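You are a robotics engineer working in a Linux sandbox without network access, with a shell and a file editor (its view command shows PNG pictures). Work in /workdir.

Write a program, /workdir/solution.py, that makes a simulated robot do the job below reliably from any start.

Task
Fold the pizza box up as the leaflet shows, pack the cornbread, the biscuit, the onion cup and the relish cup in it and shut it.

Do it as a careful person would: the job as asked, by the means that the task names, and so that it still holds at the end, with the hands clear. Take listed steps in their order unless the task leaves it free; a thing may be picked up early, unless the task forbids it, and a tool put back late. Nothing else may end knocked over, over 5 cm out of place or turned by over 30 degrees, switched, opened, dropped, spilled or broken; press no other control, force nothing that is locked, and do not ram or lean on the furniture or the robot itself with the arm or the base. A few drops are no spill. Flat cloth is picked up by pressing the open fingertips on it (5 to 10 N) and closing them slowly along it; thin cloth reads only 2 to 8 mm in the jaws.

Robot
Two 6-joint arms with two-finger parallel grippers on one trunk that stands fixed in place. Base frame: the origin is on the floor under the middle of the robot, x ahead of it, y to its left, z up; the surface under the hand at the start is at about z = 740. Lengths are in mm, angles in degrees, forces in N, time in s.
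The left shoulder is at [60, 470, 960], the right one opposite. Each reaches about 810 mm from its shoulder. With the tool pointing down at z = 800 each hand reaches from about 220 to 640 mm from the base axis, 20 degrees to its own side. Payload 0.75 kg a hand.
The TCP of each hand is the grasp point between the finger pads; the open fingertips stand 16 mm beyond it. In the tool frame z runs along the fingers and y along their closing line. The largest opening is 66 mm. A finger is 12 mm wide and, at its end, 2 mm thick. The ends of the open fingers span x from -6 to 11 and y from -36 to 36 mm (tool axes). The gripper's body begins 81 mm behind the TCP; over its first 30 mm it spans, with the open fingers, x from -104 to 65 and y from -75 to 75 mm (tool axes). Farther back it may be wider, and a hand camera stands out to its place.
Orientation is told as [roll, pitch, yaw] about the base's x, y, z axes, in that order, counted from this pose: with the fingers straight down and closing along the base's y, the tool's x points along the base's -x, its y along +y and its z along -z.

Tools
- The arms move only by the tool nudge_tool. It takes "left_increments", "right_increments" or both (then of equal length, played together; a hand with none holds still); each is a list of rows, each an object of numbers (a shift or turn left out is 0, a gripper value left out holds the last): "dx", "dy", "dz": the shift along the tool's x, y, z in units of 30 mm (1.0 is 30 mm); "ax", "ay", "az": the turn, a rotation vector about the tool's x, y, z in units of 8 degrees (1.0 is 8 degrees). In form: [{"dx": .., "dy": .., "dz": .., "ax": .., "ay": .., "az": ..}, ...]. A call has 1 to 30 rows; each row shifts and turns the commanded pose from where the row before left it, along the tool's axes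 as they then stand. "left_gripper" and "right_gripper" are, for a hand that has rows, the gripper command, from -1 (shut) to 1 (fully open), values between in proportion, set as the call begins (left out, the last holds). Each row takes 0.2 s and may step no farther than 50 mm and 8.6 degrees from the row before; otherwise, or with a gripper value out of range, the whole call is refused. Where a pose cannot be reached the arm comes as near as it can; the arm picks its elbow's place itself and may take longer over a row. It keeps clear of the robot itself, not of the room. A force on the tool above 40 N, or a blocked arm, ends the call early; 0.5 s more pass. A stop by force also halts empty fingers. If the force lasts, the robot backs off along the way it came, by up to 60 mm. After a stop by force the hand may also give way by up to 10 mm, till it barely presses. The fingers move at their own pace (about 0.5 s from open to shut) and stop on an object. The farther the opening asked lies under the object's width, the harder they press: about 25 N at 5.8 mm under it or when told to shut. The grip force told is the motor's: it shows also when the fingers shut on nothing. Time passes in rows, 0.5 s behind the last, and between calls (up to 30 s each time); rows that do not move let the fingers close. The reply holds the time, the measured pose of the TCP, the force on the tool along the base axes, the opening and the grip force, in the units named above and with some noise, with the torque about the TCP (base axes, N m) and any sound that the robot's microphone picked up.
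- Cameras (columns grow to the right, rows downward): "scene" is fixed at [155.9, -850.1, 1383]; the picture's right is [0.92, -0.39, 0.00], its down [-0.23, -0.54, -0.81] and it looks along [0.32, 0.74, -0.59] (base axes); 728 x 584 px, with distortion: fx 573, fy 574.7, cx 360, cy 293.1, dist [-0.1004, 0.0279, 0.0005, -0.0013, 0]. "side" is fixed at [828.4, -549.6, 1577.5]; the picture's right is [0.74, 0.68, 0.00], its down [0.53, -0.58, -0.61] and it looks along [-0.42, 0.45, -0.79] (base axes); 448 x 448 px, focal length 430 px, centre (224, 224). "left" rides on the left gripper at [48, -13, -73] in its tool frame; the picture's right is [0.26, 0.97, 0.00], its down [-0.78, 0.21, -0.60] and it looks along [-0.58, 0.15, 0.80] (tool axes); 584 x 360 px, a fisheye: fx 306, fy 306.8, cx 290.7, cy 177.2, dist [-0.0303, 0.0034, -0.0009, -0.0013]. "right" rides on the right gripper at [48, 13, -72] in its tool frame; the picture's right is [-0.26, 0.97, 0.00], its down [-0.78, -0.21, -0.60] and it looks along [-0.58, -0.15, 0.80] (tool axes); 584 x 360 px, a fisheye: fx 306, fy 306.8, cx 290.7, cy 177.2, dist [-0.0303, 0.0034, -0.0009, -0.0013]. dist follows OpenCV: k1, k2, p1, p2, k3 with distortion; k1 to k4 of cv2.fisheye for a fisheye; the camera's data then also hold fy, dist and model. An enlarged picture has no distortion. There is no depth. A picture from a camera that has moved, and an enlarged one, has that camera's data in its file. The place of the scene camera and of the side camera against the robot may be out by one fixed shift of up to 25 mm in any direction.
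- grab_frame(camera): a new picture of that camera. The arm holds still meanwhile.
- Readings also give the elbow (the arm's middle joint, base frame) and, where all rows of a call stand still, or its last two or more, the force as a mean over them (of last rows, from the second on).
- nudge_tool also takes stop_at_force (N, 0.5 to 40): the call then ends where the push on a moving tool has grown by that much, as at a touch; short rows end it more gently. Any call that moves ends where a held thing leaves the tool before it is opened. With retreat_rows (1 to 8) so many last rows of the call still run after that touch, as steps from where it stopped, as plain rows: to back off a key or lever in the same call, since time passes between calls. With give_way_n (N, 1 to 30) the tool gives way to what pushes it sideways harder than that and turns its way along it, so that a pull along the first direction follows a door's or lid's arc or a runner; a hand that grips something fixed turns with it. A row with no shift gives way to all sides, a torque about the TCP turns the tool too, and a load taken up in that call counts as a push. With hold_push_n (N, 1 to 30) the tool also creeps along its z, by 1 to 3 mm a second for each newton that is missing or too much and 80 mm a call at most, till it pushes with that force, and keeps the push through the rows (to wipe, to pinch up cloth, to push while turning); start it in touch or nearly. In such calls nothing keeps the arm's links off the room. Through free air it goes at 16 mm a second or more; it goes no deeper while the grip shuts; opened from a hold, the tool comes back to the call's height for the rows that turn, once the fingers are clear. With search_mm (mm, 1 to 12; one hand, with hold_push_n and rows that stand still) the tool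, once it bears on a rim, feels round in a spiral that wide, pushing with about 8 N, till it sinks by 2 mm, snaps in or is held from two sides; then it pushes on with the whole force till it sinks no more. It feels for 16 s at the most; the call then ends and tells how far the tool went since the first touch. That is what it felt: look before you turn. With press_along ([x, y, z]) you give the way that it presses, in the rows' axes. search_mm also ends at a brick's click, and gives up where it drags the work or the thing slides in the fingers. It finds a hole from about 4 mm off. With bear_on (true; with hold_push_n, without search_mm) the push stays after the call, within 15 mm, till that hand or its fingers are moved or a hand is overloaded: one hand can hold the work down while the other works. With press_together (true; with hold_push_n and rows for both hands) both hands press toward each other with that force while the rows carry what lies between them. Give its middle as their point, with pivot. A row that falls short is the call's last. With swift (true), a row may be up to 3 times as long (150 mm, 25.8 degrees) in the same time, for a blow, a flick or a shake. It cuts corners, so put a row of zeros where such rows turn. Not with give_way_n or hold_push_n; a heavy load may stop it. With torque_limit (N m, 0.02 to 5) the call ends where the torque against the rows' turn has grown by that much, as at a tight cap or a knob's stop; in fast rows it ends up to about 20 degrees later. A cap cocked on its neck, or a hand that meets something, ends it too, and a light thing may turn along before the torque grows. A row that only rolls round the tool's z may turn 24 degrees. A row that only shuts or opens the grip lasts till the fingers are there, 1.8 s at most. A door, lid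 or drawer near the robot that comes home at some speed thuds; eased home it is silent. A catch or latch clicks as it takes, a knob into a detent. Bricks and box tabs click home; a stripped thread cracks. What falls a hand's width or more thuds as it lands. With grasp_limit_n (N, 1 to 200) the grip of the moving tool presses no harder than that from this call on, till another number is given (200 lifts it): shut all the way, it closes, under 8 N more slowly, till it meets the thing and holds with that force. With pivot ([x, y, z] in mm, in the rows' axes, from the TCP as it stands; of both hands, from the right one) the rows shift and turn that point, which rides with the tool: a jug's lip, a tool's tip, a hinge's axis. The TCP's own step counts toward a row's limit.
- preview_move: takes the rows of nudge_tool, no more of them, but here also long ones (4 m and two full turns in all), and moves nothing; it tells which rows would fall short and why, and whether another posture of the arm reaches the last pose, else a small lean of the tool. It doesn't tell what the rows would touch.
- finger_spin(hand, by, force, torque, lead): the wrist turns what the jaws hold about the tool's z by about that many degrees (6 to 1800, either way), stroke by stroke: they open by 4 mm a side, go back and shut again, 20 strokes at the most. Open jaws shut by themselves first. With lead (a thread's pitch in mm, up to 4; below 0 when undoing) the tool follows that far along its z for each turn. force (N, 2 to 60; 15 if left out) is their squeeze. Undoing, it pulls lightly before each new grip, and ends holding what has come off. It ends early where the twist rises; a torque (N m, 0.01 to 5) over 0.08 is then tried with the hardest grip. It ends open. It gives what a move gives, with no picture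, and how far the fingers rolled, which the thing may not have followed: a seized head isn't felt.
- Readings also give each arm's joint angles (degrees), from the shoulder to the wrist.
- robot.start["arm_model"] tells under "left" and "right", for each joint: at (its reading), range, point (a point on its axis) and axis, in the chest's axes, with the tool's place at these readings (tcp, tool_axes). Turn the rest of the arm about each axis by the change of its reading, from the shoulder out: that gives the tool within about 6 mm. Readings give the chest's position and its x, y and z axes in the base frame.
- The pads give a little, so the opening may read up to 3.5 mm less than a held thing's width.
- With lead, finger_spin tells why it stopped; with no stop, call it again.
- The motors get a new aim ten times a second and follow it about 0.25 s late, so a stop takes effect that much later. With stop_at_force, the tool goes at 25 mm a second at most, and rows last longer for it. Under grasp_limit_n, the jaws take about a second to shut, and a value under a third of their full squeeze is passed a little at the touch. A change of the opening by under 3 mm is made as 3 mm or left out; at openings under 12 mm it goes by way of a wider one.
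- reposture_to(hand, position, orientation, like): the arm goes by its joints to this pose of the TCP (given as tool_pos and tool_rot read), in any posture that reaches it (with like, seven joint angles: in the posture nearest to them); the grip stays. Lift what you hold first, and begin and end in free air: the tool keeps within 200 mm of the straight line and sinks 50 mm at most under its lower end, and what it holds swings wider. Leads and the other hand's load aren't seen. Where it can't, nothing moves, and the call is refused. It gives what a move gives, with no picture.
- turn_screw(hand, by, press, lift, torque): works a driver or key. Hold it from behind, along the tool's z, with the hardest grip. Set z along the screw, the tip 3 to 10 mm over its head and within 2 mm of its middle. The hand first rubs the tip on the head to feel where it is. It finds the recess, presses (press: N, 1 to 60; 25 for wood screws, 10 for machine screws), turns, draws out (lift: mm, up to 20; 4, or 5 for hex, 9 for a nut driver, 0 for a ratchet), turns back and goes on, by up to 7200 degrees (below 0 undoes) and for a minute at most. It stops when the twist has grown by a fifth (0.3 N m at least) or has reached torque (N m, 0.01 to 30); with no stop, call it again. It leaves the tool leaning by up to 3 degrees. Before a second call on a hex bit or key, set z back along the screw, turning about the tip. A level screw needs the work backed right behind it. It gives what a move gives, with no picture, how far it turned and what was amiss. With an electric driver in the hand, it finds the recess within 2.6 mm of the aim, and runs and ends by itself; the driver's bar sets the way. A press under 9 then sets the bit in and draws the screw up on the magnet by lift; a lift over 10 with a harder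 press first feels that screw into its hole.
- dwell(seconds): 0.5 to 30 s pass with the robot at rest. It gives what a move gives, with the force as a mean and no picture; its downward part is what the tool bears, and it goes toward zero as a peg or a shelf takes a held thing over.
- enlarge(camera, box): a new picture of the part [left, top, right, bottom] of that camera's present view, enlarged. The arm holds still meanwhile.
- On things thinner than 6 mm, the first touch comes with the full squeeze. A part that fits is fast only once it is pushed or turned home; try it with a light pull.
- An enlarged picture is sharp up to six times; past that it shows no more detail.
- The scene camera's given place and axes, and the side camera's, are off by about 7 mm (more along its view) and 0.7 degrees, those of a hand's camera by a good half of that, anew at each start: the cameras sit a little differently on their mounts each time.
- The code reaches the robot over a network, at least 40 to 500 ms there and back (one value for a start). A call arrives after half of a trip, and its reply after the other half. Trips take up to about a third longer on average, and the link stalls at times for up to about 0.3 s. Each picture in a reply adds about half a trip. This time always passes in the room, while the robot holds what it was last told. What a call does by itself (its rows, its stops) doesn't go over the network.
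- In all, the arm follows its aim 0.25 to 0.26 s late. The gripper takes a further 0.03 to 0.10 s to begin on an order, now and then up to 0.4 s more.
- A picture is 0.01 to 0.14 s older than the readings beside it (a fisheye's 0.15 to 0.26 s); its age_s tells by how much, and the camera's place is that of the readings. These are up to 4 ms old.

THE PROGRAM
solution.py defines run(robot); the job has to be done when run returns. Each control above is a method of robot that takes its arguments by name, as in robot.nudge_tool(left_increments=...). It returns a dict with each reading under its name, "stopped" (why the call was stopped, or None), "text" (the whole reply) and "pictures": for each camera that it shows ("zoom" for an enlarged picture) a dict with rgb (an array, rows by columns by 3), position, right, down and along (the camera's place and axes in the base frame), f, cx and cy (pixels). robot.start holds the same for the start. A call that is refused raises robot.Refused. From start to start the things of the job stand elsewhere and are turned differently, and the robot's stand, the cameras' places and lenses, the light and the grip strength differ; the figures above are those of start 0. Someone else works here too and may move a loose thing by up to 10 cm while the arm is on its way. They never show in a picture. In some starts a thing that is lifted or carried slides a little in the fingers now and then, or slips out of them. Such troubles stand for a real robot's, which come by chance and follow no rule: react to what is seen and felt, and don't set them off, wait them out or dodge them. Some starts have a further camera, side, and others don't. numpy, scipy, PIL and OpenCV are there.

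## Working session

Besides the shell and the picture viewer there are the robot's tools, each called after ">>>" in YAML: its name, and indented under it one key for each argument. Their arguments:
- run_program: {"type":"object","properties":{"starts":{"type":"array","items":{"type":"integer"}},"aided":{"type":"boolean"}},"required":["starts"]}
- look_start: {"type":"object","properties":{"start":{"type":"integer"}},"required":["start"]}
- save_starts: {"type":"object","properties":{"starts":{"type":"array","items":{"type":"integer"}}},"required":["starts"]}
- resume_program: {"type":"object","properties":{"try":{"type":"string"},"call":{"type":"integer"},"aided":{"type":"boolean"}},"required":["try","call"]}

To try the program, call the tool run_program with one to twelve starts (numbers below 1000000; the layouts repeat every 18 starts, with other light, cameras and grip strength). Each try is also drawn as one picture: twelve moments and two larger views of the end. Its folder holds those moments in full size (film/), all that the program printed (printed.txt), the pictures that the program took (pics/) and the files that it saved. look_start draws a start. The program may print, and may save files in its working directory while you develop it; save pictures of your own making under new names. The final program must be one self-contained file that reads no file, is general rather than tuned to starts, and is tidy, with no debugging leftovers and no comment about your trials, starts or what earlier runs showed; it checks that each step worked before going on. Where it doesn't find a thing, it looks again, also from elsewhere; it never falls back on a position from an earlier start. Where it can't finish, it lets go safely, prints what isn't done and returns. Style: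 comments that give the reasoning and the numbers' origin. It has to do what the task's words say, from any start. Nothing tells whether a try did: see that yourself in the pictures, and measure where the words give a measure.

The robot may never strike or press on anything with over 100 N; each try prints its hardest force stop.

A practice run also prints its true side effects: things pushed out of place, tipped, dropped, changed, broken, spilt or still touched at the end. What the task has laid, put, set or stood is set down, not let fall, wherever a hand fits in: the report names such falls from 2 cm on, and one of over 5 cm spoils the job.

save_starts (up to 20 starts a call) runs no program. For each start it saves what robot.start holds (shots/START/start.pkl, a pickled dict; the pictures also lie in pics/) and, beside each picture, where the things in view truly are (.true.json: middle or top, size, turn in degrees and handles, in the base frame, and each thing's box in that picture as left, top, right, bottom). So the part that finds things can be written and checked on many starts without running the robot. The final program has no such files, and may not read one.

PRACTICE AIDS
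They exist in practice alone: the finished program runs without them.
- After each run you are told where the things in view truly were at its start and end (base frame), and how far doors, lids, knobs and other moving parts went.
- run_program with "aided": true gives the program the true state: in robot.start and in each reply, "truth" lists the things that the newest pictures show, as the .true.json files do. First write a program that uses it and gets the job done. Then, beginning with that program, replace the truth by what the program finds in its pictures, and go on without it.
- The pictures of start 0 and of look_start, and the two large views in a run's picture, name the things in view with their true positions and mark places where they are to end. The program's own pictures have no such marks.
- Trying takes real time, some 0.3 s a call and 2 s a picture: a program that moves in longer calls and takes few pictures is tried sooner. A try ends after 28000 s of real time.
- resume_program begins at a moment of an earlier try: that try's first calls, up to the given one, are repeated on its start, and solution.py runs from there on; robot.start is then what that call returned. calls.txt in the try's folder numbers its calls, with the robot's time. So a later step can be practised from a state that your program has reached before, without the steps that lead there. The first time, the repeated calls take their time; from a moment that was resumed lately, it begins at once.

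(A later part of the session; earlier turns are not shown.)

```bash
cd /workdir && cat src/c_vision.py src/d_food.py
```

```text
# --------------------------------------------------------------- box model

# The blank as measured in enlarged pictures.  Box axes: the origin lies under
# the middle of the base, x points away from the robot, y toward the front wall.
CARD, BOARD = 3.0, 12.0  # thickness of the card, and of the board that it lies on
HALF_WIDTH, HALF_LENGTH = 91.5, 96.5  # base, crease to crease
WALL, WALL_TOP, LID, WING_HINGE = 53.3, 6.6, 182.0, 86.3
NEAR, FAR, FRONT, BACK = -1, 1, 1, -1
SIDE_NAME = {NEAR: "near", FAR: "far"}
END_NAME = {FRONT: "front", BACK: "back"}
FRONT_CREASES = ("front wall", "wall top", "inner wall")
LID_FLAPS = ("near wing", "far wing", "lid flap")

Panel = namedtuple("Panel", "name parent hinge outward outline")


def blank_panels():
    def symmetric(*half):
        return list(half) + [(-x, y) for x, y in half[::-1]]

    panels = [
        Panel("base", None, ZERO, X, symmetric((91.5, -96.7), (91.5, 96.5))),
        Panel("front wall", "base", 96.5 * Y, Y, symmetric((93, 96.5), (93, 149.6))),
        Panel("wall top", "front wall", 149.6 * Y, Y, symmetric((90, 149.6), (90, 156.2))),
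        Panel("inner wall", "wall top", 156.2 * Y, Y, symmetric(
            (89.5, 156.2), (86, 208), (69, 208), (65, 210.5), (37, 210.5), (33, 208))),
        Panel("back wall", "base", -96.7 * Y, -Y, symmetric((93, -150), (93, -96.7))),
        Panel("lid", "back wall", -150 * Y, -Y, symmetric((86.5, -332), (86.5, -150))),
        Panel("lid flap", "lid", -332 * Y, -Y, symmetric((70.5, -378), (83, -332)))]
    for s, side in SIDE_NAME.items():
        def mirrored(points, e=1):
            return [(s * x, e * y) for x, y in points][::s * e]

        panels.append(Panel(side + " side", "base", s * HALF_WIDTH * X, s * X, mirrored(
            [(91.5, -93.5), (145, -93.5), (145, 93.5), (91.5, 93.5)])))
        panels.append(Panel(side + " wing", "lid", s * WING_HINGE * X, s * X, mirrored(
            [(86.5, -328), (133.2, -309), (133.2, -204), (124, -187), (115, -173), (105, -163),
             (98, -158), (86.5, -156)])))
        for e, end in END_NAME.items():
            panels.append(Panel(f"{side} {end} ear", side + " side", e * 93 * Y, e * Y, mirrored(
                [(94, 93.5), (143.5, 93.5), (143.5, 133), (133, 153), (94, 153)], e)))
    return panels


PANELS = blank_panels()
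PANEL_INDEX = {panel.name: k for k, panel in enumerate(PANELS)}


def draw_blank():
    """Points every 5 mm round each panel (panel, place, way), and a map of which
    panel lies where on the blank, in half millimetres from (-200, -400)."""
    owner, places, ways = [], [], []
    chart = np.full((1400, 800), -1, np.int16)
    for k, panel in enumerate(PANELS):
        corners = np.array([(x, y, CARD / 2) for x, y in panel.outline])
        cv2.fillPoly(chart, [np.int32(np.round(2 * (corners[:, :2] + (200, 400))))], k)
        for a, b in zip(corners, np.roll(corners, -1, 0)):
            count = int(norm(b - a) / 5)
            for i in range(count):
                owner.append(k)
                places.append(a + (b - a) * (i + 0.5) / count)
                ways.append(unit(b - a))
    return np.array(owner), np.array(places), np.array(ways), chart


EDGE_OWNER, EDGE_PLACE, EDGE_WAY, BLANK_CHART = draw_blank()


class Box:
    """The box's place (3 numbers), its roll, pitch and yaw, and each crease's angle."""
    SIZE = 5 + len(PANELS)

    def __init__(self, values):
        self.values = np.array(values, float)

    def __getitem__(self, crease):
        return self.values[5 + PANEL_INDEX[crease]]

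    def __setitem__(self, crease, angle):
        self.values[5 + PANEL_INDEX[crease]] = angle

    @property
    def origin(self):
        return self.values[:3]

    @property
    def axes(self):
        return turn(UP, self.values[5]) @ turn(Y, self.values[4]) @ turn(X, self.values[3])

    def at(self, *point):
        return self.origin + self.axes @ vec(*point)

    def aim(self, point, axes, spot=TIP, force=ZERO):
        """An aim that is given in box axes."""
        return Aim(self.at(*point), self.axes @ axes, spot, self.axes @ vec(*force))

    def placed(self):
        """For each panel the turn and shift that take the flat blank to where it is."""
        turns, shifts = [self.axes], [self.origin]
        for panel in PANELS[1:]:
            k, hinge = PANEL_INDEX[panel.parent], panel.hinge + UP * CARD / 2
            fold = turn((panel.outward[1], -panel.outward[0], 0), self[panel.name])
            turns.append(turns[k] @ fold)
            shifts.append(shifts[k] + turns[k] @ (hinge - fold @ hinge))
        return np.array(turns), np.array(shifts)

    def points(self, owner, flat):
        turns, shifts = self.placed()
        return np.einsum("nij,nj->ni", turns[owner], flat) + shifts[owner]

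    def first_hit(self, eye, targets):
        """Distance to the first panel on each line of sight, and that panel's index."""
        rays, hits = unit(targets - eye), []
        for k, (axes, shift) in enumerate(zip(*self.placed())):
            start, ways = (eye - shift) @ axes, rays @ axes
            reach = (CARD / 2 - start[2]) / (ways[:, 2] + 1e-12)
            cell = np.clip(2 * (start[:2] + ways[:, :2] * reach[:, None] + (200, 400)) + 0.5,
                           0, (799, 1399)).astype(int)
            hit = (BLANK_CHART[cell[:, 1], cell[:, 0]] == k) & (reach > 0)
            hits.append(np.where(hit, reach, np.inf))
        return np.min(hits, 0), np.argmin(hits, 0)


# ------------------------------------------------------------------ seeing

# The contour of the box as one camera sees it: for each point its panel, its place
# on the blank and in the room, the way out of the card, and whether it is part of
# the outline (True) or has more card behind it.
Contour = namedtuple("Contour", "owner flat points outward outline")


def sample(image, pixels):
    """The image's values at rows of pixels."""
    pixels = np.float32(pixels)
    return cv2.remap(image, pixels, None, cv2.INTER_LINEAR) if pixels.size else pixels[..., 0]


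class View:
    """A fresh picture with its camera."""

    def __init__(self, rig, camera):
        rig.call("grab_frame", camera=camera)
        self.camera, self.picture = camera, rig.reply["pictures"][camera]
        self.place = vec(*self.picture["position"])
        self.axes = np.array([self.picture[k] for k in ("right", "down", "along")], float).T
        self.arm, self.jitter = rig.arms.get(camera), np.zeros(7)
        if self.arm:
            tcp, axes = self.arm.read_pose()
            self.joints = self.arm.read_joints()
            self.place, self.axes = axes.T @ (self.place - tcp), axes.T @ self.axes
        self.hulls = [hull for arm in rig.arms.values()
                      for hull in arm.hulls()[:2 if arm is self.arm else None]]
        rgb = cv2.GaussianBlur(np.float32(self.picture["rgb"]), (0, 0), 0.8) + 10
        self.shade = np.log(rgb.mean(-1))
        # Card is redder than the board, or, where it glares white, brighter.
        self.kraft = np.log(rgb[..., 0]) - 0.7 * np.log(rgb[..., 2])

    def corrected(self, error, jitter):
        """The camera's true place and axes, given the errors of its mount (6 numbers)
        and its arm (12 more), and this one picture's own."""
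        place, tilt = self.place + error[:3], turn(error[3:6])
        axes = tilt @ self.axes
        if self.arm:  # tilted about the fingertips, which thus keep their place in the picture
            tcp, tool = forward(self.camera,
                                self.joints + self.arm.joint_error(self.joints, error[6:]))
            place, axes = tcp + tool @ (TIP + tilt @ (place - TIP)), tool @ axes
        return place + jitter[:3], turn(jitter[3:6]) @ axes

    def settle(self, pose):
        """Take this pose for the camera, and mask what the robot covers in the picture."""
        self.pose = pose
        clear = np.zeros(self.shade.shape, np.uint8)
        clear[4:-4, 4:-4] = 1
        for hull in self.hulls:
            share = np.linspace(0, 0.5, 5)[:, None, None, None]  # a fisheye bends straight edges
            points = (hull * share + hull[:, None] * (1 - share)).reshape(-1, 3)
            points = points[unit(points - pose[0]) @ pose[1][:, 2] > 0.25]
            if len(points) > 2:
                cv2.fillConvexPoly(clear, cv2.convexHull(np.int32(self.project(points))), 0)
        self.clear = np.float32(clear)

    def project(self, points, pose=None):
        place, axes = pose or self.pose
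        x, y, z = np.moveaxis((points - place) @ axes, -1, 0)
        lens, off_axis = self.picture, np.hypot(x, y) + 1e-9
        k = lens.get("dist")
        if lens.get("model") == "fisheye":
            angle = np.minimum(np.arctan2(off_axis, z), 1.45)
            scale = angle * np.polyval([k[3], k[2], k[1], k[0], 1], angle ** 2) / off_axis
            x, y = x * scale, y * scale
        else:
            z = np.maximum(z, off_axis / 2)  # keeps what is far out of view, out of view
            x, y = x / z, y / z
            if k is not None:
                r2 = x * x + y * y
                scale = np.polyval([k[4], k[1], k[0], 1], r2)
                x, y = (x * scale + 2 * k[2] * x * y + k[3] * (r2 + 2 * x * x),
                        y * scale + 2 * k[3] * x * y + k[2] * (r2 + 2 * y * y))
        return np.stack([lens["f"] * x + lens["cx"],
                         lens.get("fy", lens["f"]) * y + lens["cy"]], -1)

    def contour(self, box):
        eye, (turns, _) = self.pose[0], box.placed()
        points = box.points(EDGE_OWNER, EDGE_PLACE)
        along = np.einsum("nij,nj->ni", turns[EDGE_OWNER], EDGE_WAY)
        normal = turns[EDGE_OWNER, :, 2]
        across = np.cross(along, unit(points - eye))
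        outward = unit(across) * np.sign(dot(across, np.cross(along, normal)))[:, None]
        # Of a cut edge's two rims, the contour is the one farther out in the picture.
        rim = np.sign(dot(outward, normal))[:, None] * CARD / 2
        points = points + rim * normal
        distance = norm(points - eye)
        beyond, behind = box.first_hit(eye, points + 2.5 * outward)
        hidden = np.minimum(beyond, box.first_hit(eye, points - 2.5 * outward)[0] + 8) < distance - 6
        facing = np.abs(dot(unit(points - eye), normal)) + 0.01
        runs_on = ((beyond < distance + np.maximum(12, 6 / facing))
                   & (np.abs(dot(turns[behind, :, 2], normal)) > cos(25)))
        keep = (~hidden & ~runs_on & (norm(across) > 0.25)
                & (sample(self.clear, self.project(points[None]))[0] > 0.99))
        return Contour(EDGE_OWNER[keep], (EDGE_PLACE + rim * UP)[keep], points[keep],
                       outward[keep], np.isinf(beyond[keep]))

    def edges(self, contour, reach):
        """The picture's edge for each contour point, sought within about `reach` mm.

        Gives its pixel, its normal, how far off it lies and how clear it is (0 to 1)."""
        pixels = self.project(contour.points)
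        normal = self.project(contour.points + contour.outward) - pixels
        radius = np.clip(reach * norm(normal), 1.5, 40)[:, None]
        normal = unit(normal)
        span = int(2 * radius.max(initial=1)) + 4
        offsets = np.arange(-span, span + 1.0)
        line = pixels[:, None] + normal[:, None] * offsets[:, None]
        kraft, shade, clear = (sample(m, line) for m in (self.kraft, self.shade, self.clear))
        # Against the board, kraft falls by about 0.5; between panels only the shade changes.
        fall, change = kraft[:, :-2] - kraft[:, 2:], np.abs(shade[:, :-2] - shade[:, 2:])
        slope = np.where(contour.outline[:, None], fall / 0.2 + change / 1.2, change / 0.25)
        before, here, after, offsets = slope[:, :-2], slope[:, 1:-1], slope[:, 2:], offsets[2:-2]
        strength = np.tanh(here) * (here > np.maximum(before, after)) * (clear[:, 4:] > 0.99)
        best = (np.arange(len(pixels)),
                np.argmax(strength * np.exp(-0.5 * (offsets / radius) ** 2), 1))
        off = offsets[best[1]] + np.clip(
            (after - before)[best] / (4 * here - 2 * before - 2 * after + 1e-6)[best], -0.5, 0.5)
        clarity = np.clip(strength[best] - 0.1, 0, 1) * (np.abs(off) < 2 * radius[:, 0])
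        return pixels + normal * off[:, None], normal, off / radius[:, 0], clarity

    def contrast(self, contour, moves, margin):
        """How card-like it is just inside the outline and how unlike just outside,
        summed, for each of several (turn, shifts) of the whole contour."""
        points, out = contour.points[contour.outline][::3], contour.outward[contour.outline][::3]
        scores = []
        for axes, shifts in moves:
            pair = [self.project((points + side * margin * out) @ axes.T + shifts[:, None])
                    for side in (-1, 1)]
            step = np.clip(sample(self.kraft, pair[0]) - sample(self.kraft, pair[1]), -0.4, 0.4)
            scores.append((step * sample(self.clear, pair[0]) * sample(self.clear, pair[1])).sum(1))
        return np.array(scores) / 0.4


# How far things may be from what is told (one standard deviation, mm and degrees).
FIXED_MOUNT = vec(15, 15, 15, 0.8, 0.8, 0.8)
HAND_MOUNT = vec(0.6, 0.6, 0.8, 0.4, 0.4, 0.4)  # once the fingertips have been found
ARM_MISREADING = vec(1, 0.7, 0.7, 3, 3, 3, 0, 0.06, 0.08, 0.3, 0.3, 0)
# What no calibration explains in a single picture: its pose, and blur's
# widening of the card (pixels).
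JITTER = {True: vec(0.4, 0.4, 0.4, 0.08, 0.08, 0.08, 0.5),
          False: vec(0.3, 0.3, 0.3, 0.01, 0.01, 0.01, 0.5)}


class Eyes:
    """Fits the box model, and at first the cameras' and arms' errors, to pictures."""

    def __init__(self, rig):
        self.rig = rig
        self.errors = {camera: np.zeros(6) for camera in rig.fixed_cameras}
        self.errors.update({hand: np.zeros(18) for hand in rig.arms})

    def view(self, camera):
        view = View(self.rig, camera)
        view.settle(view.corrected(self.errors[camera], np.zeros(6)))
        return view

    def find_fingertips(self, views):
        """Learn how a hand's camera is shifted on its mount from where the dark, open
        fingers show in the mean of its pictures."""
        view, shade = views[0], np.mean([view.shade for view in views], 0)
        # A tip is 10 wide; the finger widens by 0.325 a side and thickens by 0.445 per mm.
        rims = [(rim, out) for s in (-1, 1) for k in np.linspace(0.5, 9.5, 7) for rim, out in (
            ((k - 2.6, s * 33.5, 16), -s * Y),
            ((-2.6 - 0.325 * k, s * (33.5 + 0.096 * k), 16 - k), -s * Y),
            ((7.5 + 0.325 * k, s * (35.2 + 0.445 * k), 16 - k), X))]
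        points, out = np.array(rims).swapaxes(0, 1)
        best = ZERO
        for pitch, count in ((2, 10), (0.7, 6), (0.2, 6)):
            shifts = best + pitch * (np.indices([2 * count + 1] * 3).reshape(3, -1).T - count)
            pose = view.place + shifts[:, None], view.axes
            inside, outside = (sample(shade, view.project(points + side * (pitch + 0.2) * out, pose))
                               for side in (-1, 1))
            best = shifts[(np.exp(outside) - np.exp(inside)).sum(1).argmax()]
        self.errors[view.camera] = np.r_[best, np.zeros(15)]

    def find_board_edge(self, views, box):
        """The dark board's near edge against the wooden table, as x = slope * y + x0."""
        lines = np.array([(slope, x0) for slope in np.arange(-0.1, 0.1, 0.004)
                          for x0 in np.arange(190.0, box.origin[0] - 20)])
        ys = box.origin[1] + np.arange(-300.0, 250, 25)
        xs, score = lines[:, :1] * ys + lines[:, 1:], 0
        for view in views:
            # From before the board its side shows too, down to the table.
            zs = box.origin[2] - BOARD * (view.pose[0][0] < xs)
            table, board = (view.project(np.stack([xs + d, ys + 0 * xs, zs], -1)) for d in (-2, 2))
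            step = np.clip(sample(view.kraft, table) - sample(view.kraft, board), -0.6, 0.6)
            score += (step * sample(view.clear, table) * sample(view.clear, board)).sum(1)
        return lines[score.argmax()]

    def search(self, views, box, reach, yaw_reach, pitch):
        """The box, slid and turned on a grid to where its outline stands out best."""
        grid = np.arange(-reach, reach + 1.0, pitch)
        shifts = np.array([(x, y, 0) for x in grid for y in grid])
        yaws = np.arange(-yaw_reach, yaw_reach + 0.1, pitch / 3)
        moves = [(turn(UP, a), box.origin - turn(UP, a) @ box.origin + shifts) for a in yaws]
        scores = sum(view.contrast(view.contour(box), moves, pitch) for view in views)
        i, j = np.unravel_index(scores.argmax(), scores.shape)
        found = Box(box.values)
        found.values[[0, 1, 2, 5]] += np.r_[shifts[j], yaws[i]]
        return found, scores.max()

    def agreement(self, views, box, reach=1.5):
        """For each panel, how much of its contour lies on edges, and how much is in view."""
        met, seen = np.zeros((2, len(PANELS)))
        for view in views:
            contour = view.contour(box)
            _, _, off, clarity = view.edges(contour, reach)
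            np.add.at(met, contour.owner, np.minimum(1, 3 * clarity) * np.exp(-0.5 * off ** 2))
            np.add.at(seen, contour.owner, 1)
        return met, seen

    def scan(self, views, box, crease):
        """The box with this crease at the angle where most of the contour meets edges."""
        def merit(trial):
            met, seen = self.agreement(views, trial, 2.5)
            return met.sum() - 0.5 * seen.sum() - abs(trial[crease] - box[crease]) / 30

        trials = [Box(box.values) for _ in range(30)]
        for k, trial in enumerate(trials):
            trial[crease] = 4 * k
        return max([box] + trials, key=merit)

    def fit(self, views, box, doubt, reaches, calibrate=False):
        """Draw the model's contours onto the pictures' edges, seeking ever nearer.

        `doubt` is the standard deviation of each of the box's values beforehand; the
        fitted box comes back with what is left of it."""
        parts = {"box": (box.values, doubt)}
        for camera, error in self.errors.items():
            spread = np.r_[HAND_MOUNT, ARM_MISREADING] if camera in SHOULDER else FIXED_MOUNT
            parts[camera] = error, spread * calibrate
        parts.update({view: (np.zeros(7), JITTER[bool(view.arm)]) for view in views})
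        prior, spread = (np.concatenate(column) for column in zip(*parts.values()))
        slots = dict(zip(parts, np.split(np.arange(len(prior)),
                                         np.cumsum([len(p) for p, _ in parts.values()]))))
        x, free = prior.copy(), np.flatnonzero(spread)
        for view in views:
            x[slots[view]] = view.jitter

        def pose(view, x):
            return view.corrected(x[slots[view.camera]], x[slots[view]])

        for reach in reaches:
            slopes, misses, weights, scales = [], [], [], []
            for view in views:
                view.settle(pose(view, x))
                contour = view.contour(Box(x[slots["box"]]))
                pixels, normal, _, clarity = view.edges(contour, reach)

                def miss(x):
                    points = Box(x[slots["box"]]).points(contour.owner, contour.flat)
                    return (dot(view.project(points, pose(view, x)) - pixels, normal)
                            + x[slots[view][6]] * contour.outline)

                misses.append(miss(x))
                slope = np.zeros((len(pixels), len(x)))
                for k in np.r_[slots["box"], slots[view.camera], slots[view]]:
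                    if spread[k]:
                        slope[:, k] = (miss(x + 0.01 * (np.arange(len(x)) == k)) - misses[-1]) / 0.01
                slopes.append(slope[:, free] * spread[free])
                # Edges between panels are too many to tell apart from afar.
                weights.append(clarity * (contour.outline | (reach <= 4)))
                size = norm(view.project(contour.points + contour.outward)
                            - view.project(contour.points))
                scales.append(np.maximum(0.7, 0.4 * reach * size))
            slope, miss, weight, scale = map(np.concatenate, (slopes, misses, weights, scales))
            start = now = (x - prior)[free] / spread[free]
            for _ in range(6):  # reweighting (Cauchy) sheds the edges of other things
                left = miss + slope @ (now - start)
                pull = slope.T * weight / (scale ** 2 + left ** 2)
                firmness = pull @ slope + np.eye(len(free))
                now = now - np.linalg.solve(firmness, pull @ left + now)
            x[free] = prior[free] + now * spread[free]
        for view in views:
            view.jitter = x[slots[view]]
            view.settle(pose(view, x))
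        if calibrate:
            self.errors = {camera: x[slots[camera]] for camera in self.errors}
        spread[free] *= np.sqrt(np.diag(np.linalg.inv(firmness)))
        return Box(x[slots["box"]]), Box(spread[slots["box"]])




# -------------------------------------------------------------------- food

# Sizes as measured in the pictures.  The slots (box axes) leave room for the fingers
# between the foods, and for the lid's flaps along the walls.
Food = namedtuple("Food", "name length width height is_round slot")
FOODS = (Food("cornbread", 55, 50, 28, False, (-34, -40)),
         Food("biscuit", 52, 52, 27, True, (33, -40)),
         Food("onion cup", 49, 49, 28, True, (-33, 28)),
         Food("relish cup", 49, 49, 28, True, (33, 28)))


def top_rim(food):
    """Points round the food's top, from its middle, and the way out at each."""
    angles = np.arange(3.75, 360, 7.5)
    out = np.c_[cos(angles), sin(angles), 0 * angles]
    half = vec(food.width, food.length, 0) / 2
    if food.is_round:
        return out * half, out
    square = out / np.abs(out).max(1)[:, None]
    return square * half, np.trunc(square * 1.001)


def find_food(food, views, near=None):
    return None
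```

```bash
cd /workdir && cat src/e_bench.py src/f_fold.py
```

```text
# ------------------------------------------------------------ keeping track

DOWN = tool_axes(-UP, Y)
# Fingers closing along x, with the camera's housing turned away from the shoulder.
ACROSS = {"right": tool_axes(-UP, -X), "left": tool_axes(-UP, X)}

# The middle of what both arms reach on the board.
WORK_MIDDLE = vec(425, -110, 752)
# Where each hand looks at the blank from: its tip's place from that middle, its turn
# about the vertical and its tilts about y and x.  They span the postures of the work.
CALIBRATION_POSES = {
    "right": [(-60, -330, 170, 80, 0, 10), (0, -380, 150, 90, 0, 35), (40, -260, 140, 90, 35, 0),
              (50, -120, 150, 140, 0, 0), (-80, -180, 80, 110, -10, 0),
              (-110, -60, 140, 90, -40, 0), (-110, -250, 130, 90, -40, 0),
              (-130, -200, 150, 10, 0, 0), (-120, -20, 160, -20, 0, 5)],
    "left": [(-90, 260, 130, 0, 0, -45), (-140, 170, 150, -10, 0, -10),
             (-60, 200, 90, -50, 0, -10), (-20, 150, 150, -60, -10, -17),
             (-130, 170, 130, -90, -25, -15), (40, 230, 150, -130, 0, -10),
             (0, 300, 130, -90, 0, -35), (-60, 260, 170, -80, 0, -10)]}


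def doubts(place=0, height=0, pitch=0, yaw=0, creases=0):
    """Standard deviations for the box's values."""
    return Box(np.r_[place, place, height, pitch, pitch / 3, yaw, [creases] * (Box.SIZE - 6)])


class Bench:
    """The two arms, and what is known of the box between them."""

    def __init__(self, robot):
        self.rig = Rig(robot)
        self.left, self.right = self.rig.arms["left"], self.rig.arms["right"]
        self.eyes = Eyes(self.rig)
        self.box = Box(np.r_[WORK_MIDDLE, np.zeros(Box.SIZE - 3)])
        self.board_edge = None

    def match(self, views, box):
        met, seen = self.eyes.agreement(views, box)
        return met.sum() / (seen.sum() + 1)

    def calibrate(self):
        """Find the blank and, on it, the errors of both arms and all cameras."""
        self.eyes, views = Eyes(self.rig), []
        for arm in (self.right, self.left):
            self.stand_back(arm, 400)
        for arm in (self.left, self.right):
            for *place, spin, about_y, about_x in CALIBRATION_POSES[arm.name]:
                aim = Aim(WORK_MIDDLE + place, turn(Y, about_y) @ turn(UP, spin) @ DOWN)
                arm.travel(arm.lean(aim, X, about_x))
                self.rig.wait(0.5)
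                views.append(self.eyes.view(arm.name))
            self.eyes.find_fingertips([view for view in views if view.arm is arm])
            self.stand_back(arm, 400)
        for view in views:
            view.settle(view.corrected(self.eyes.errors[view.camera], np.zeros(6)))
        views += [self.eyes.view(camera) for camera in self.rig.fixed_cameras]
        box, _ = self.eyes.search(views[::-2], self.box, 220, 20, 20)
        for view in views:  # uncalibrated, each picture puts the blank somewhere else
            view.jitter[:3] = box.origin - self.eyes.search([view], box, 70, 0, 10)[0].origin
        box, _ = self.eyes.fit(views, box, doubts(30, 3, yaw=5).values,
                               (15, 15, 8, 4, 2, 1.5), calibrate=True)
        # If the blank was moved meanwhile, no one calibration explains all pictures.
        astray = [view for view in views if norm(view.jitter[:3]) > 2.5]
        if len(astray) > 1 or self.match(views, box) < 0.75:
            raise StepFailed("the pictures of the blank do not agree")
        for arm in (self.left, self.right):
            arm.misreading = self.eyes.errors[arm.name][6:]
            arm.rest_here()
        self.box, self.board_edge = box, self.eyes.find_board_edge(views, box)

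    def stand_back(self, arm, distance=None):
        """Lift the hand out of the work, to where its camera overlooks the box."""
        side = np.sign(SHOULDER[arm.name][1])
        if distance is None:
            lid_begun = max(self.box[name] for name in LID_FLAPS) > 20
            distance = 400 if arm is self.right and lid_begun else 240
        _, y, z = self.box.origin
        if arm.aim.point[2] < z + 110:
            arm.lift(z + 110 - arm.aim.point[2])
        aim = Aim(vec(370, y + side * distance, z + 240), ACROSS[arm.name])
        arm.travel(arm.lean(aim, X, -10 * side), OPEN)
        arm.recover_command()

    def look(self, *creases, hands=("left", "right"), lifted=False):
        """Bring the model up to date.  The named creases may stand at any angle."""
        doubt = doubts(3, 3, 3, 2, 0.2) if lifted else doubts(8, 0, 0, 3, 0.2)
        for crease in (*creases, "back wall"):
            doubt[crease] = 4
        self.rig.wait(0.5)  # a picture is up to 0.26 s older than the readings beside it
        views = [self.eyes.view(camera) for camera in (*self.rig.fixed_cameras, *hands)]
        fits = []
        for reach, yaw_reach, pitch in ((20, 4, 4), (128, 24, 8)):
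            box, _ = self.eyes.search(views, self.box, reach, yaw_reach, pitch)
            box, _ = self.eyes.fit(views, box, doubt.values, (8, 4))
            for crease in creases:
                box = self.eyes.scan(views, box, crease)
            box, _ = self.eyes.fit(views, box, doubt.values, (4, 2.5, 1.5))
            fits.append((self.match(views, box), box))
            if fits[-1][0] > 0.65:
                break
        match, box = max(fits, key=lambda fit: fit[0])
        if match < 0.45:
            raise StepFailed("the box is not to be made out")
        self.box = box


# ------------------------------------------------------------------ folding

# A crease springs back to 0.5 of the angle that it was bent to, or to 0.59 of it
# when it has been held there for some 7 s.  So each fold is bent well past upright.
KEPT, SETTING_TIME = 0.59, 7
MID = CARD / 2  # the creases' axes lie in the middle of the card


def on_side(s, y, angle, radius):
    """Point of a side wall that stands at this angle, in box axes."""
    return vec(s * (HALF_WIDTH + radius * cos(angle)), y, MID + radius * sin(angle))


def on_inner_wall(x, front, top, inner, radius, off=0):
    """Point of the inner wall, or `off` it, for the three front creases' angles."""
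    links = ((WALL, front), (WALL_TOP, front + top), (radius, front + top + inner),
             (off, front + top + inner - 90))
    return vec(x, HALF_LENGTH, MID) + sum(size * vec(0, cos(a), sin(a)) for size, a in links)


class Tray(Bench):
    """Folds the lower half of the box."""

    def hold_down(self, arm, point, axes, force, opening=OPEN):
        aim = self.box.aim(point, axes)
        arm.travel(raised(aim, 85), opening)
        arm.move(raised(aim, 6), step=12)
        arm.move(aim, step=2)
        arm.press(-UP * force)

    def edge_x(self, y):
        return np.polyval(self.board_edge, y)

    def slide_blank(self, x, y):
        """Slide the blank under the fingertips, which hold it a little better than the
        board does: it follows them for four fifths of the way.  To turn it takes two hands."""
        box, goal = self.box, Box(self.box.values)
        goal.values[[0, 1, 5]] = x, y, 0
        holds = {self.right: ((-10, -120, CARD + 1), turn(Y, -10) @ DOWN)}
        helping = (-10, 175, CARD + 1), self.left.radial(box.at(-10, 175, 0), 30)
        if abs(box.values[5]) > 2.5 and self.left.reaches(box.aim(*helping)):
            holds[self.left] = helping
        for arm, hold in holds.items():
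            self.hold_down(arm, *hold, 10)
        way = goal.values - box.values
        shares = steps(0, 1.25, 2 + int(norm(way[:2]) / 5 + abs(way[5])))
        self.rig.play({arm: [Box(box.values + way * k).aim(*hold, TIP, -UP * 10) for k in shares]
                       for arm, hold in holds.items()})
        self.box = goal

    def roll(self):
        """Start both side creases.  Flat card offers no grip but where it overhangs: the
        left hand hooks that edge and rolls the blank up about the pinned far side, then
        pinches the near side and keeps it upright while it lays the base down again."""
        left, right, box, y = self.left, self.right, self.box, 65
        hook = finger(ACROSS["left"], -X)

        def reach(point, spot, ramp, wish):
            """The fingers' ramp under the card is as steep as the robot's platform allows."""
            for slope in np.arange(ramp, -12, -1):
                aim = left.lean(box.aim(point, turn(Y, -slope) @ ACROSS["left"], spot),
                                box.axes @ turn(Y, -slope) @ X, wish)
                if left.clears_platform(aim):
                    break
            return aim

        def edge(angle):
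            # The near side lags: it bends by a sixth of the roll under the load.
            seated = min(1, angle / 25)
            point = vec(HALF_WIDTH, y, MID) + sum(size * vec(-cos(a), 0, sin(a)) for size, a in (
                (2 * HALF_WIDTH, angle), (43.5 - 12 * seated, 1.18 * angle),
                (8.5 - 7 * seated, 1.18 * angle - 90)))
            return reach(point, hook, np.interp(angle, (4, 12), (13, 25)), -18 - angle / 8)

        self.hold_down(right, (102, -50, CARD + 1), turn(Y, 10) @ DOWN, 18)
        beside = reach((-152, y, -5), hook, 13, -18)
        left.travel(raised(beside, 65))
        left.move(beside, step=10)
        left.move(reach((-135, y, -6), hook, 13, -18), step=5)
        left.move(*map(edge, np.r_[1:6, 6:55:2]), step=10)
        left.close_onto_finger()
        self.check_grip(left, "the near side")
        self.rig.wait(2)
        right.press(ZERO)
        right.shift(box.axes @ vec(33, 0, 46), step=8)
        right.shift(vec(-5, -100, 80))
        left.move(reach((-HALF_WIDTH, y, 38), TIP, 0, -20), step=12)
        self.rig.wait(2)
        left.move(reach((-113, y, 32), TIP, 25, -20), step=8)
        left.jaws(OPEN)
        left.shift(vec(0, 40, 88))
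        box["near side"], box["far side"], box["back wall"] = 46, 26, 8
        box.origin[1] += 8

    def check_grip(self, arm, what, layers=1):
        """One layer of card reads 2 mm in the jaws, the doubled front wall 8.4 mm."""
        least, most = (1, 7) if layers == 1 else (5, 13)
        for _ in range(4):
            if least < arm.opening < most:
                return
            self.rig.wait(1)
        raise StepFailed(f"the {arm.name} hand does not hold {what}")

    def flatten_back(self):
        """A back wall that has risen in the roll would be in the way of the ears."""
        self.hold_down(self.right, (0, -143, CARD + 1), ACROSS["right"], 8)
        self.rig.wait(3)
        self.box["back wall"] = self.box["lid"] = 0

    def raise_side(self, s):
        """Push a side upright with one pad, then pinch it and bend it on by the wrist."""
        left, right, box, name = self.left, self.right, self.box, SIDE_NAME[s] + " side"
        pad = finger(ACROSS["right"], s * X, back=22)

        def at(angle, radius=31, spot=TIP):
            axes = turn(Y, s * (90 - max(angle, 80))) @ turn(X, 3 if s == FAR else 14)
            return box.aim(on_side(s, -62, angle, radius), axes @ ACROSS["right"], spot)

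        astride = at(max(box[name], 26), WALL, pad)
        astride = astride._replace(point=astride.point + box.axes @ X * s * 17)
        right.travel(raised(astride, 70), OPEN)
        self.hold_down(left, (-10 * s, 70, CARD + 1), left.radial(box.at(0, 70, 0), 38), 18)
        right.move(astride, step=8)
        right.move(*(at(a, WALL, pad) for a in np.linspace(max(box[name], 26), 93, 12)), step=6)
        right.close_onto_finger(at(90, spot=finger(ACROSS["right"], s * X)))
        self.check_grip(right, "the " + name)
        left.lift(30)
        left.move(left.aim._replace(point=box.at(-20, 130, 100)))
        right.move(*map(at, range(95, 141, 5)))  # at 140 the ears meet the end walls
        self.rig.wait(3)
        right.move(*map(at, range(134, 79, -6)))
        right.jaws(50)
        box[name] = 79

    def fold_ear(self, s, e):
        """Pinch an ear from above and swing it in by a roll of the wrist."""
        left, right, box = self.left, self.right, self.box
        name, most = f"{SIDE_NAME[s]} {END_NAME[e]} ear", 145 if e == FRONT else 150

        def at(angle):
            # The ear of a side that still leans out has to be lifted over the card.
            way = vec(-s * sin(angle), e * cos(angle), 0)
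            hinge = vec(s * 94, e * 93, 30 + 5 * min(1, angle / 7) + 2 * sin(angle))
            return box.aim(hinge + 42 * way, tool_axes(-UP, np.cross(UP, -s * way)))

        # The left hand holds the front flap down, out of the right hand's swing.
        if (s, e) == (FAR, FRONT):
            self.hold_down(left, (-45, 185, CARD + 1), left.radial(box.at(-45, 185, 0), 30), 16)
        else:
            self.hold_down(left, (66, 194, CARD + 1), turn(UP, -72) @ turn(Y, -37) @ DOWN, 22, 34)
        first = max(box[name], 0)
        right.travel(raised(at(first), 55), 40)
        right.move(at(first), step=10)
        right.jaws(0)
        self.check_grip(right, "the " + name)
        right.move(*map(at, steps(first, most, 22)))
        self.rig.wait(3 if e == FRONT else SETTING_TIME)
        right.move(*map(at, steps(most, 85, 10)))
        right.jaws(30)
        box[name] = 84

    def take_front_flap(self):
        """Lift the box by its near side, so that the left hand gets round the flat front
        flap, and set it down where that hand reaches it best."""
        left, right, box = self.left, self.right, self.box
        grip, axes = on_side(NEAR, 15, 80, 31), turn(Y, -10) @ ACROSS["right"]
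        laid = Box(box.values)
        laid.values[[0, 1, 5]] = max(385, self.edge_x(-250) + 65), -120, 0

        def carried(base, share):
            tilt, pivot = turn(X, 14 * share) @ turn(Y, -3 * share), -HALF_LENGTH * Y
            return base.aim(pivot + tilt @ (grip - pivot) + UP * 20 * share, tilt @ axes)

        def flap(share):
            point = vec(0, 180, 78) * share + on_inner_wall(0, 28, 10.5, 10.5, 30) * (1 - share)
            return laid.aim(point, turn(X, -41 - 19 * share) @ DOWN)

        right.travel(raised(carried(box, 0), 70), 40)
        right.move(carried(box, 0), step=10)
        right.jaws(0)
        self.check_grip(right, "the near side")
        try:
            right.move(carried(box, 1), carried(laid, 1), step=8)
            self.box = laid
            left.travel(laid.aim((0, 250, 115), turn(X, -60) @ DOWN), OPEN)
            left.move(flap(1), step=8)
            left.jaws(0)
            self.check_grip(left, "the front flap")
            self.rig.play({right: [carried(laid, k) for k in steps(1, 0, 10)],
                           left: [flap(k) for k in steps(1, 0, 10)]})
        finally:
            right.move(carried(self.box, 0), step=8)
        right.jaws(40)
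        laid["front wall"], laid["wall top"], laid["inner wall"] = 24, 11, 11

    def hold_base(self):
        self.hold_down(self.right, (15, -42, 7), turn(X, 28) @ ACROSS["right"], 24, 44)

    def crease_front(self):
        """Break in the front wall's crease and the first crease of its top."""
        self.take_front_flap()
        self.stand_back(self.right)
        self.look(hands=["right"])
        self.hold_base()

        def bend(*stages):
            """Each stage: the front wall's angle, the bend at its top, and a push down
            the wall, which makes the first of the top's two creases take that bend."""
            def at(front, top, push):
                tilt = 90 - front - top
                axes = turn(X, -tilt) @ turn(Y, -np.interp(tilt, (0, 30), (23, 0))) @ DOWN
                return self.box.aim(on_inner_wall(0, front, top / 2, top / 2, 30), axes, TIP,
                                    -push * vec(0, cos(front), sin(front)))

            for start, end in zip(stages, stages[1:]):
                self.rig.play({self.left: [at(*stage) for stage in steps(start, end, 6)]})

        bend((28, 21, 0), (35, 14, 0), (60, 14, 0), (84, 14, 4), (76, 26, 13), (62, 43, 13),
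             (45, 65, 13), (20, 95, 10))
        self.rig.wait(3)
        bend((20, 95, 10), (25, 75, 0), (45, 52, 0), (38, 52, 0))
        self.left.jaws(30)
        self.left.lift(50)
        self.box["front wall"], self.box["wall top"], self.box["inner wall"] = 30, 53, 1

    def roll_inner_wall(self):
        """Tip the inner wall over the ears with one finger, pinch it against the front
        wall and press its tabs into the slots."""
        left, box = self.left, self.box

        def at(front, over, tilt, push_y, push_z, opening, off=2.5):
            axes = turn(X, -tilt) @ turn(Y, -np.interp(tilt, (0, 25), (29, 0))) @ DOWN
            top = min(over, 85)
            return box.aim(on_inner_wall(-48, front, top, over - top, 43, off), axes,
                           finger(DOWN, -Y, max(opening, 9)), (0, push_y, push_z))

        def advance(start, *stages):
            for *end, opening, count in stages:
                self.rig.play({left: [at(*stage, opening) for stage in steps(start, end, count)]},
                              {left: opening})
                start = end
            return start

        self.hold_base()
        stage = box["front wall"], box["wall top"] + box["inner wall"], 32, 0, 0
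        left.travel(raised(at(*stage, 58, off=15), 40), 58)
        left.move(at(*stage, 58, off=15), step=10)
        stage = advance(stage, (82, 80, 5, -3, -1, 58, 20), (81, 102, 0, 2, -7, 58, 8),
                        (78, 122, 0, 3, -8, 58, 8))
        # The wall now rides on the ears; a steady push draws the sides in till it sinks.
        self.wait_until(lambda: left.where(left.aim.spot)[2] < box.origin[2] + 48, 100,
                        "the inner wall sticks on the ears")
        advance(stage, (85, 140, 0, 3, -7, 48, 8), (89, 152, 0, 2, -5, 36, 6),
                (90, 165, 0, 0, -4, 22, 6), (90, 180, 0, 0, -4, 0, 4))
        self.wait_until(lambda: left.opening < 10, 40, "the inner wall does not close")
        self.check_grip(left, "both walls", layers=2)
        # The tabs stand on the base.  Dragging the wall down catches them in the slots.
        left.move(at(90, 180, 0, 13, -13, 9))
        self.rig.play({left: [at(90, 180, 0, 13, -13, w) for w in (12, 16, 20, 20)]}, {left: 20})
        self.rig.wait(3)
        left.move(at(90, 180, 0, 16, -18, 20))
        self.rig.wait(3)
        left.press(ZERO)
        left.jaws(50)
        left.move(box.aim((-78, 95, 90), turn(Y, -29) @ DOWN))
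        box["front wall"], box["wall top"], box["inner wall"] = 90, 90, 90
        for side in SIDE_NAME.values():
            box[side + " side"] = box[side + " front ear"] = 89
        self.press_tabs_home()

    def press_tabs_home(self):
        """Press on the wall's top with the flanks of both fingers till the tabs click."""
        left = self.left
        flank = self.box.aim((0, 91, 60), turn(X, -40) @ ACROSS["left"], vec(11.5, 0, 2))
        left.travel(raised(flank, 40), OPEN)
        left.move(flank, step=4)
        for force in (10, 18, 25, 29):
            left.press(-UP * force)
            self.rig.wait(4)

    def wait_until(self, ready, seconds, trouble):
        for _ in range(seconds // 4):
            self.rig.wait(4)
            if ready():
                return
        raise StepFailed(trouble)
```

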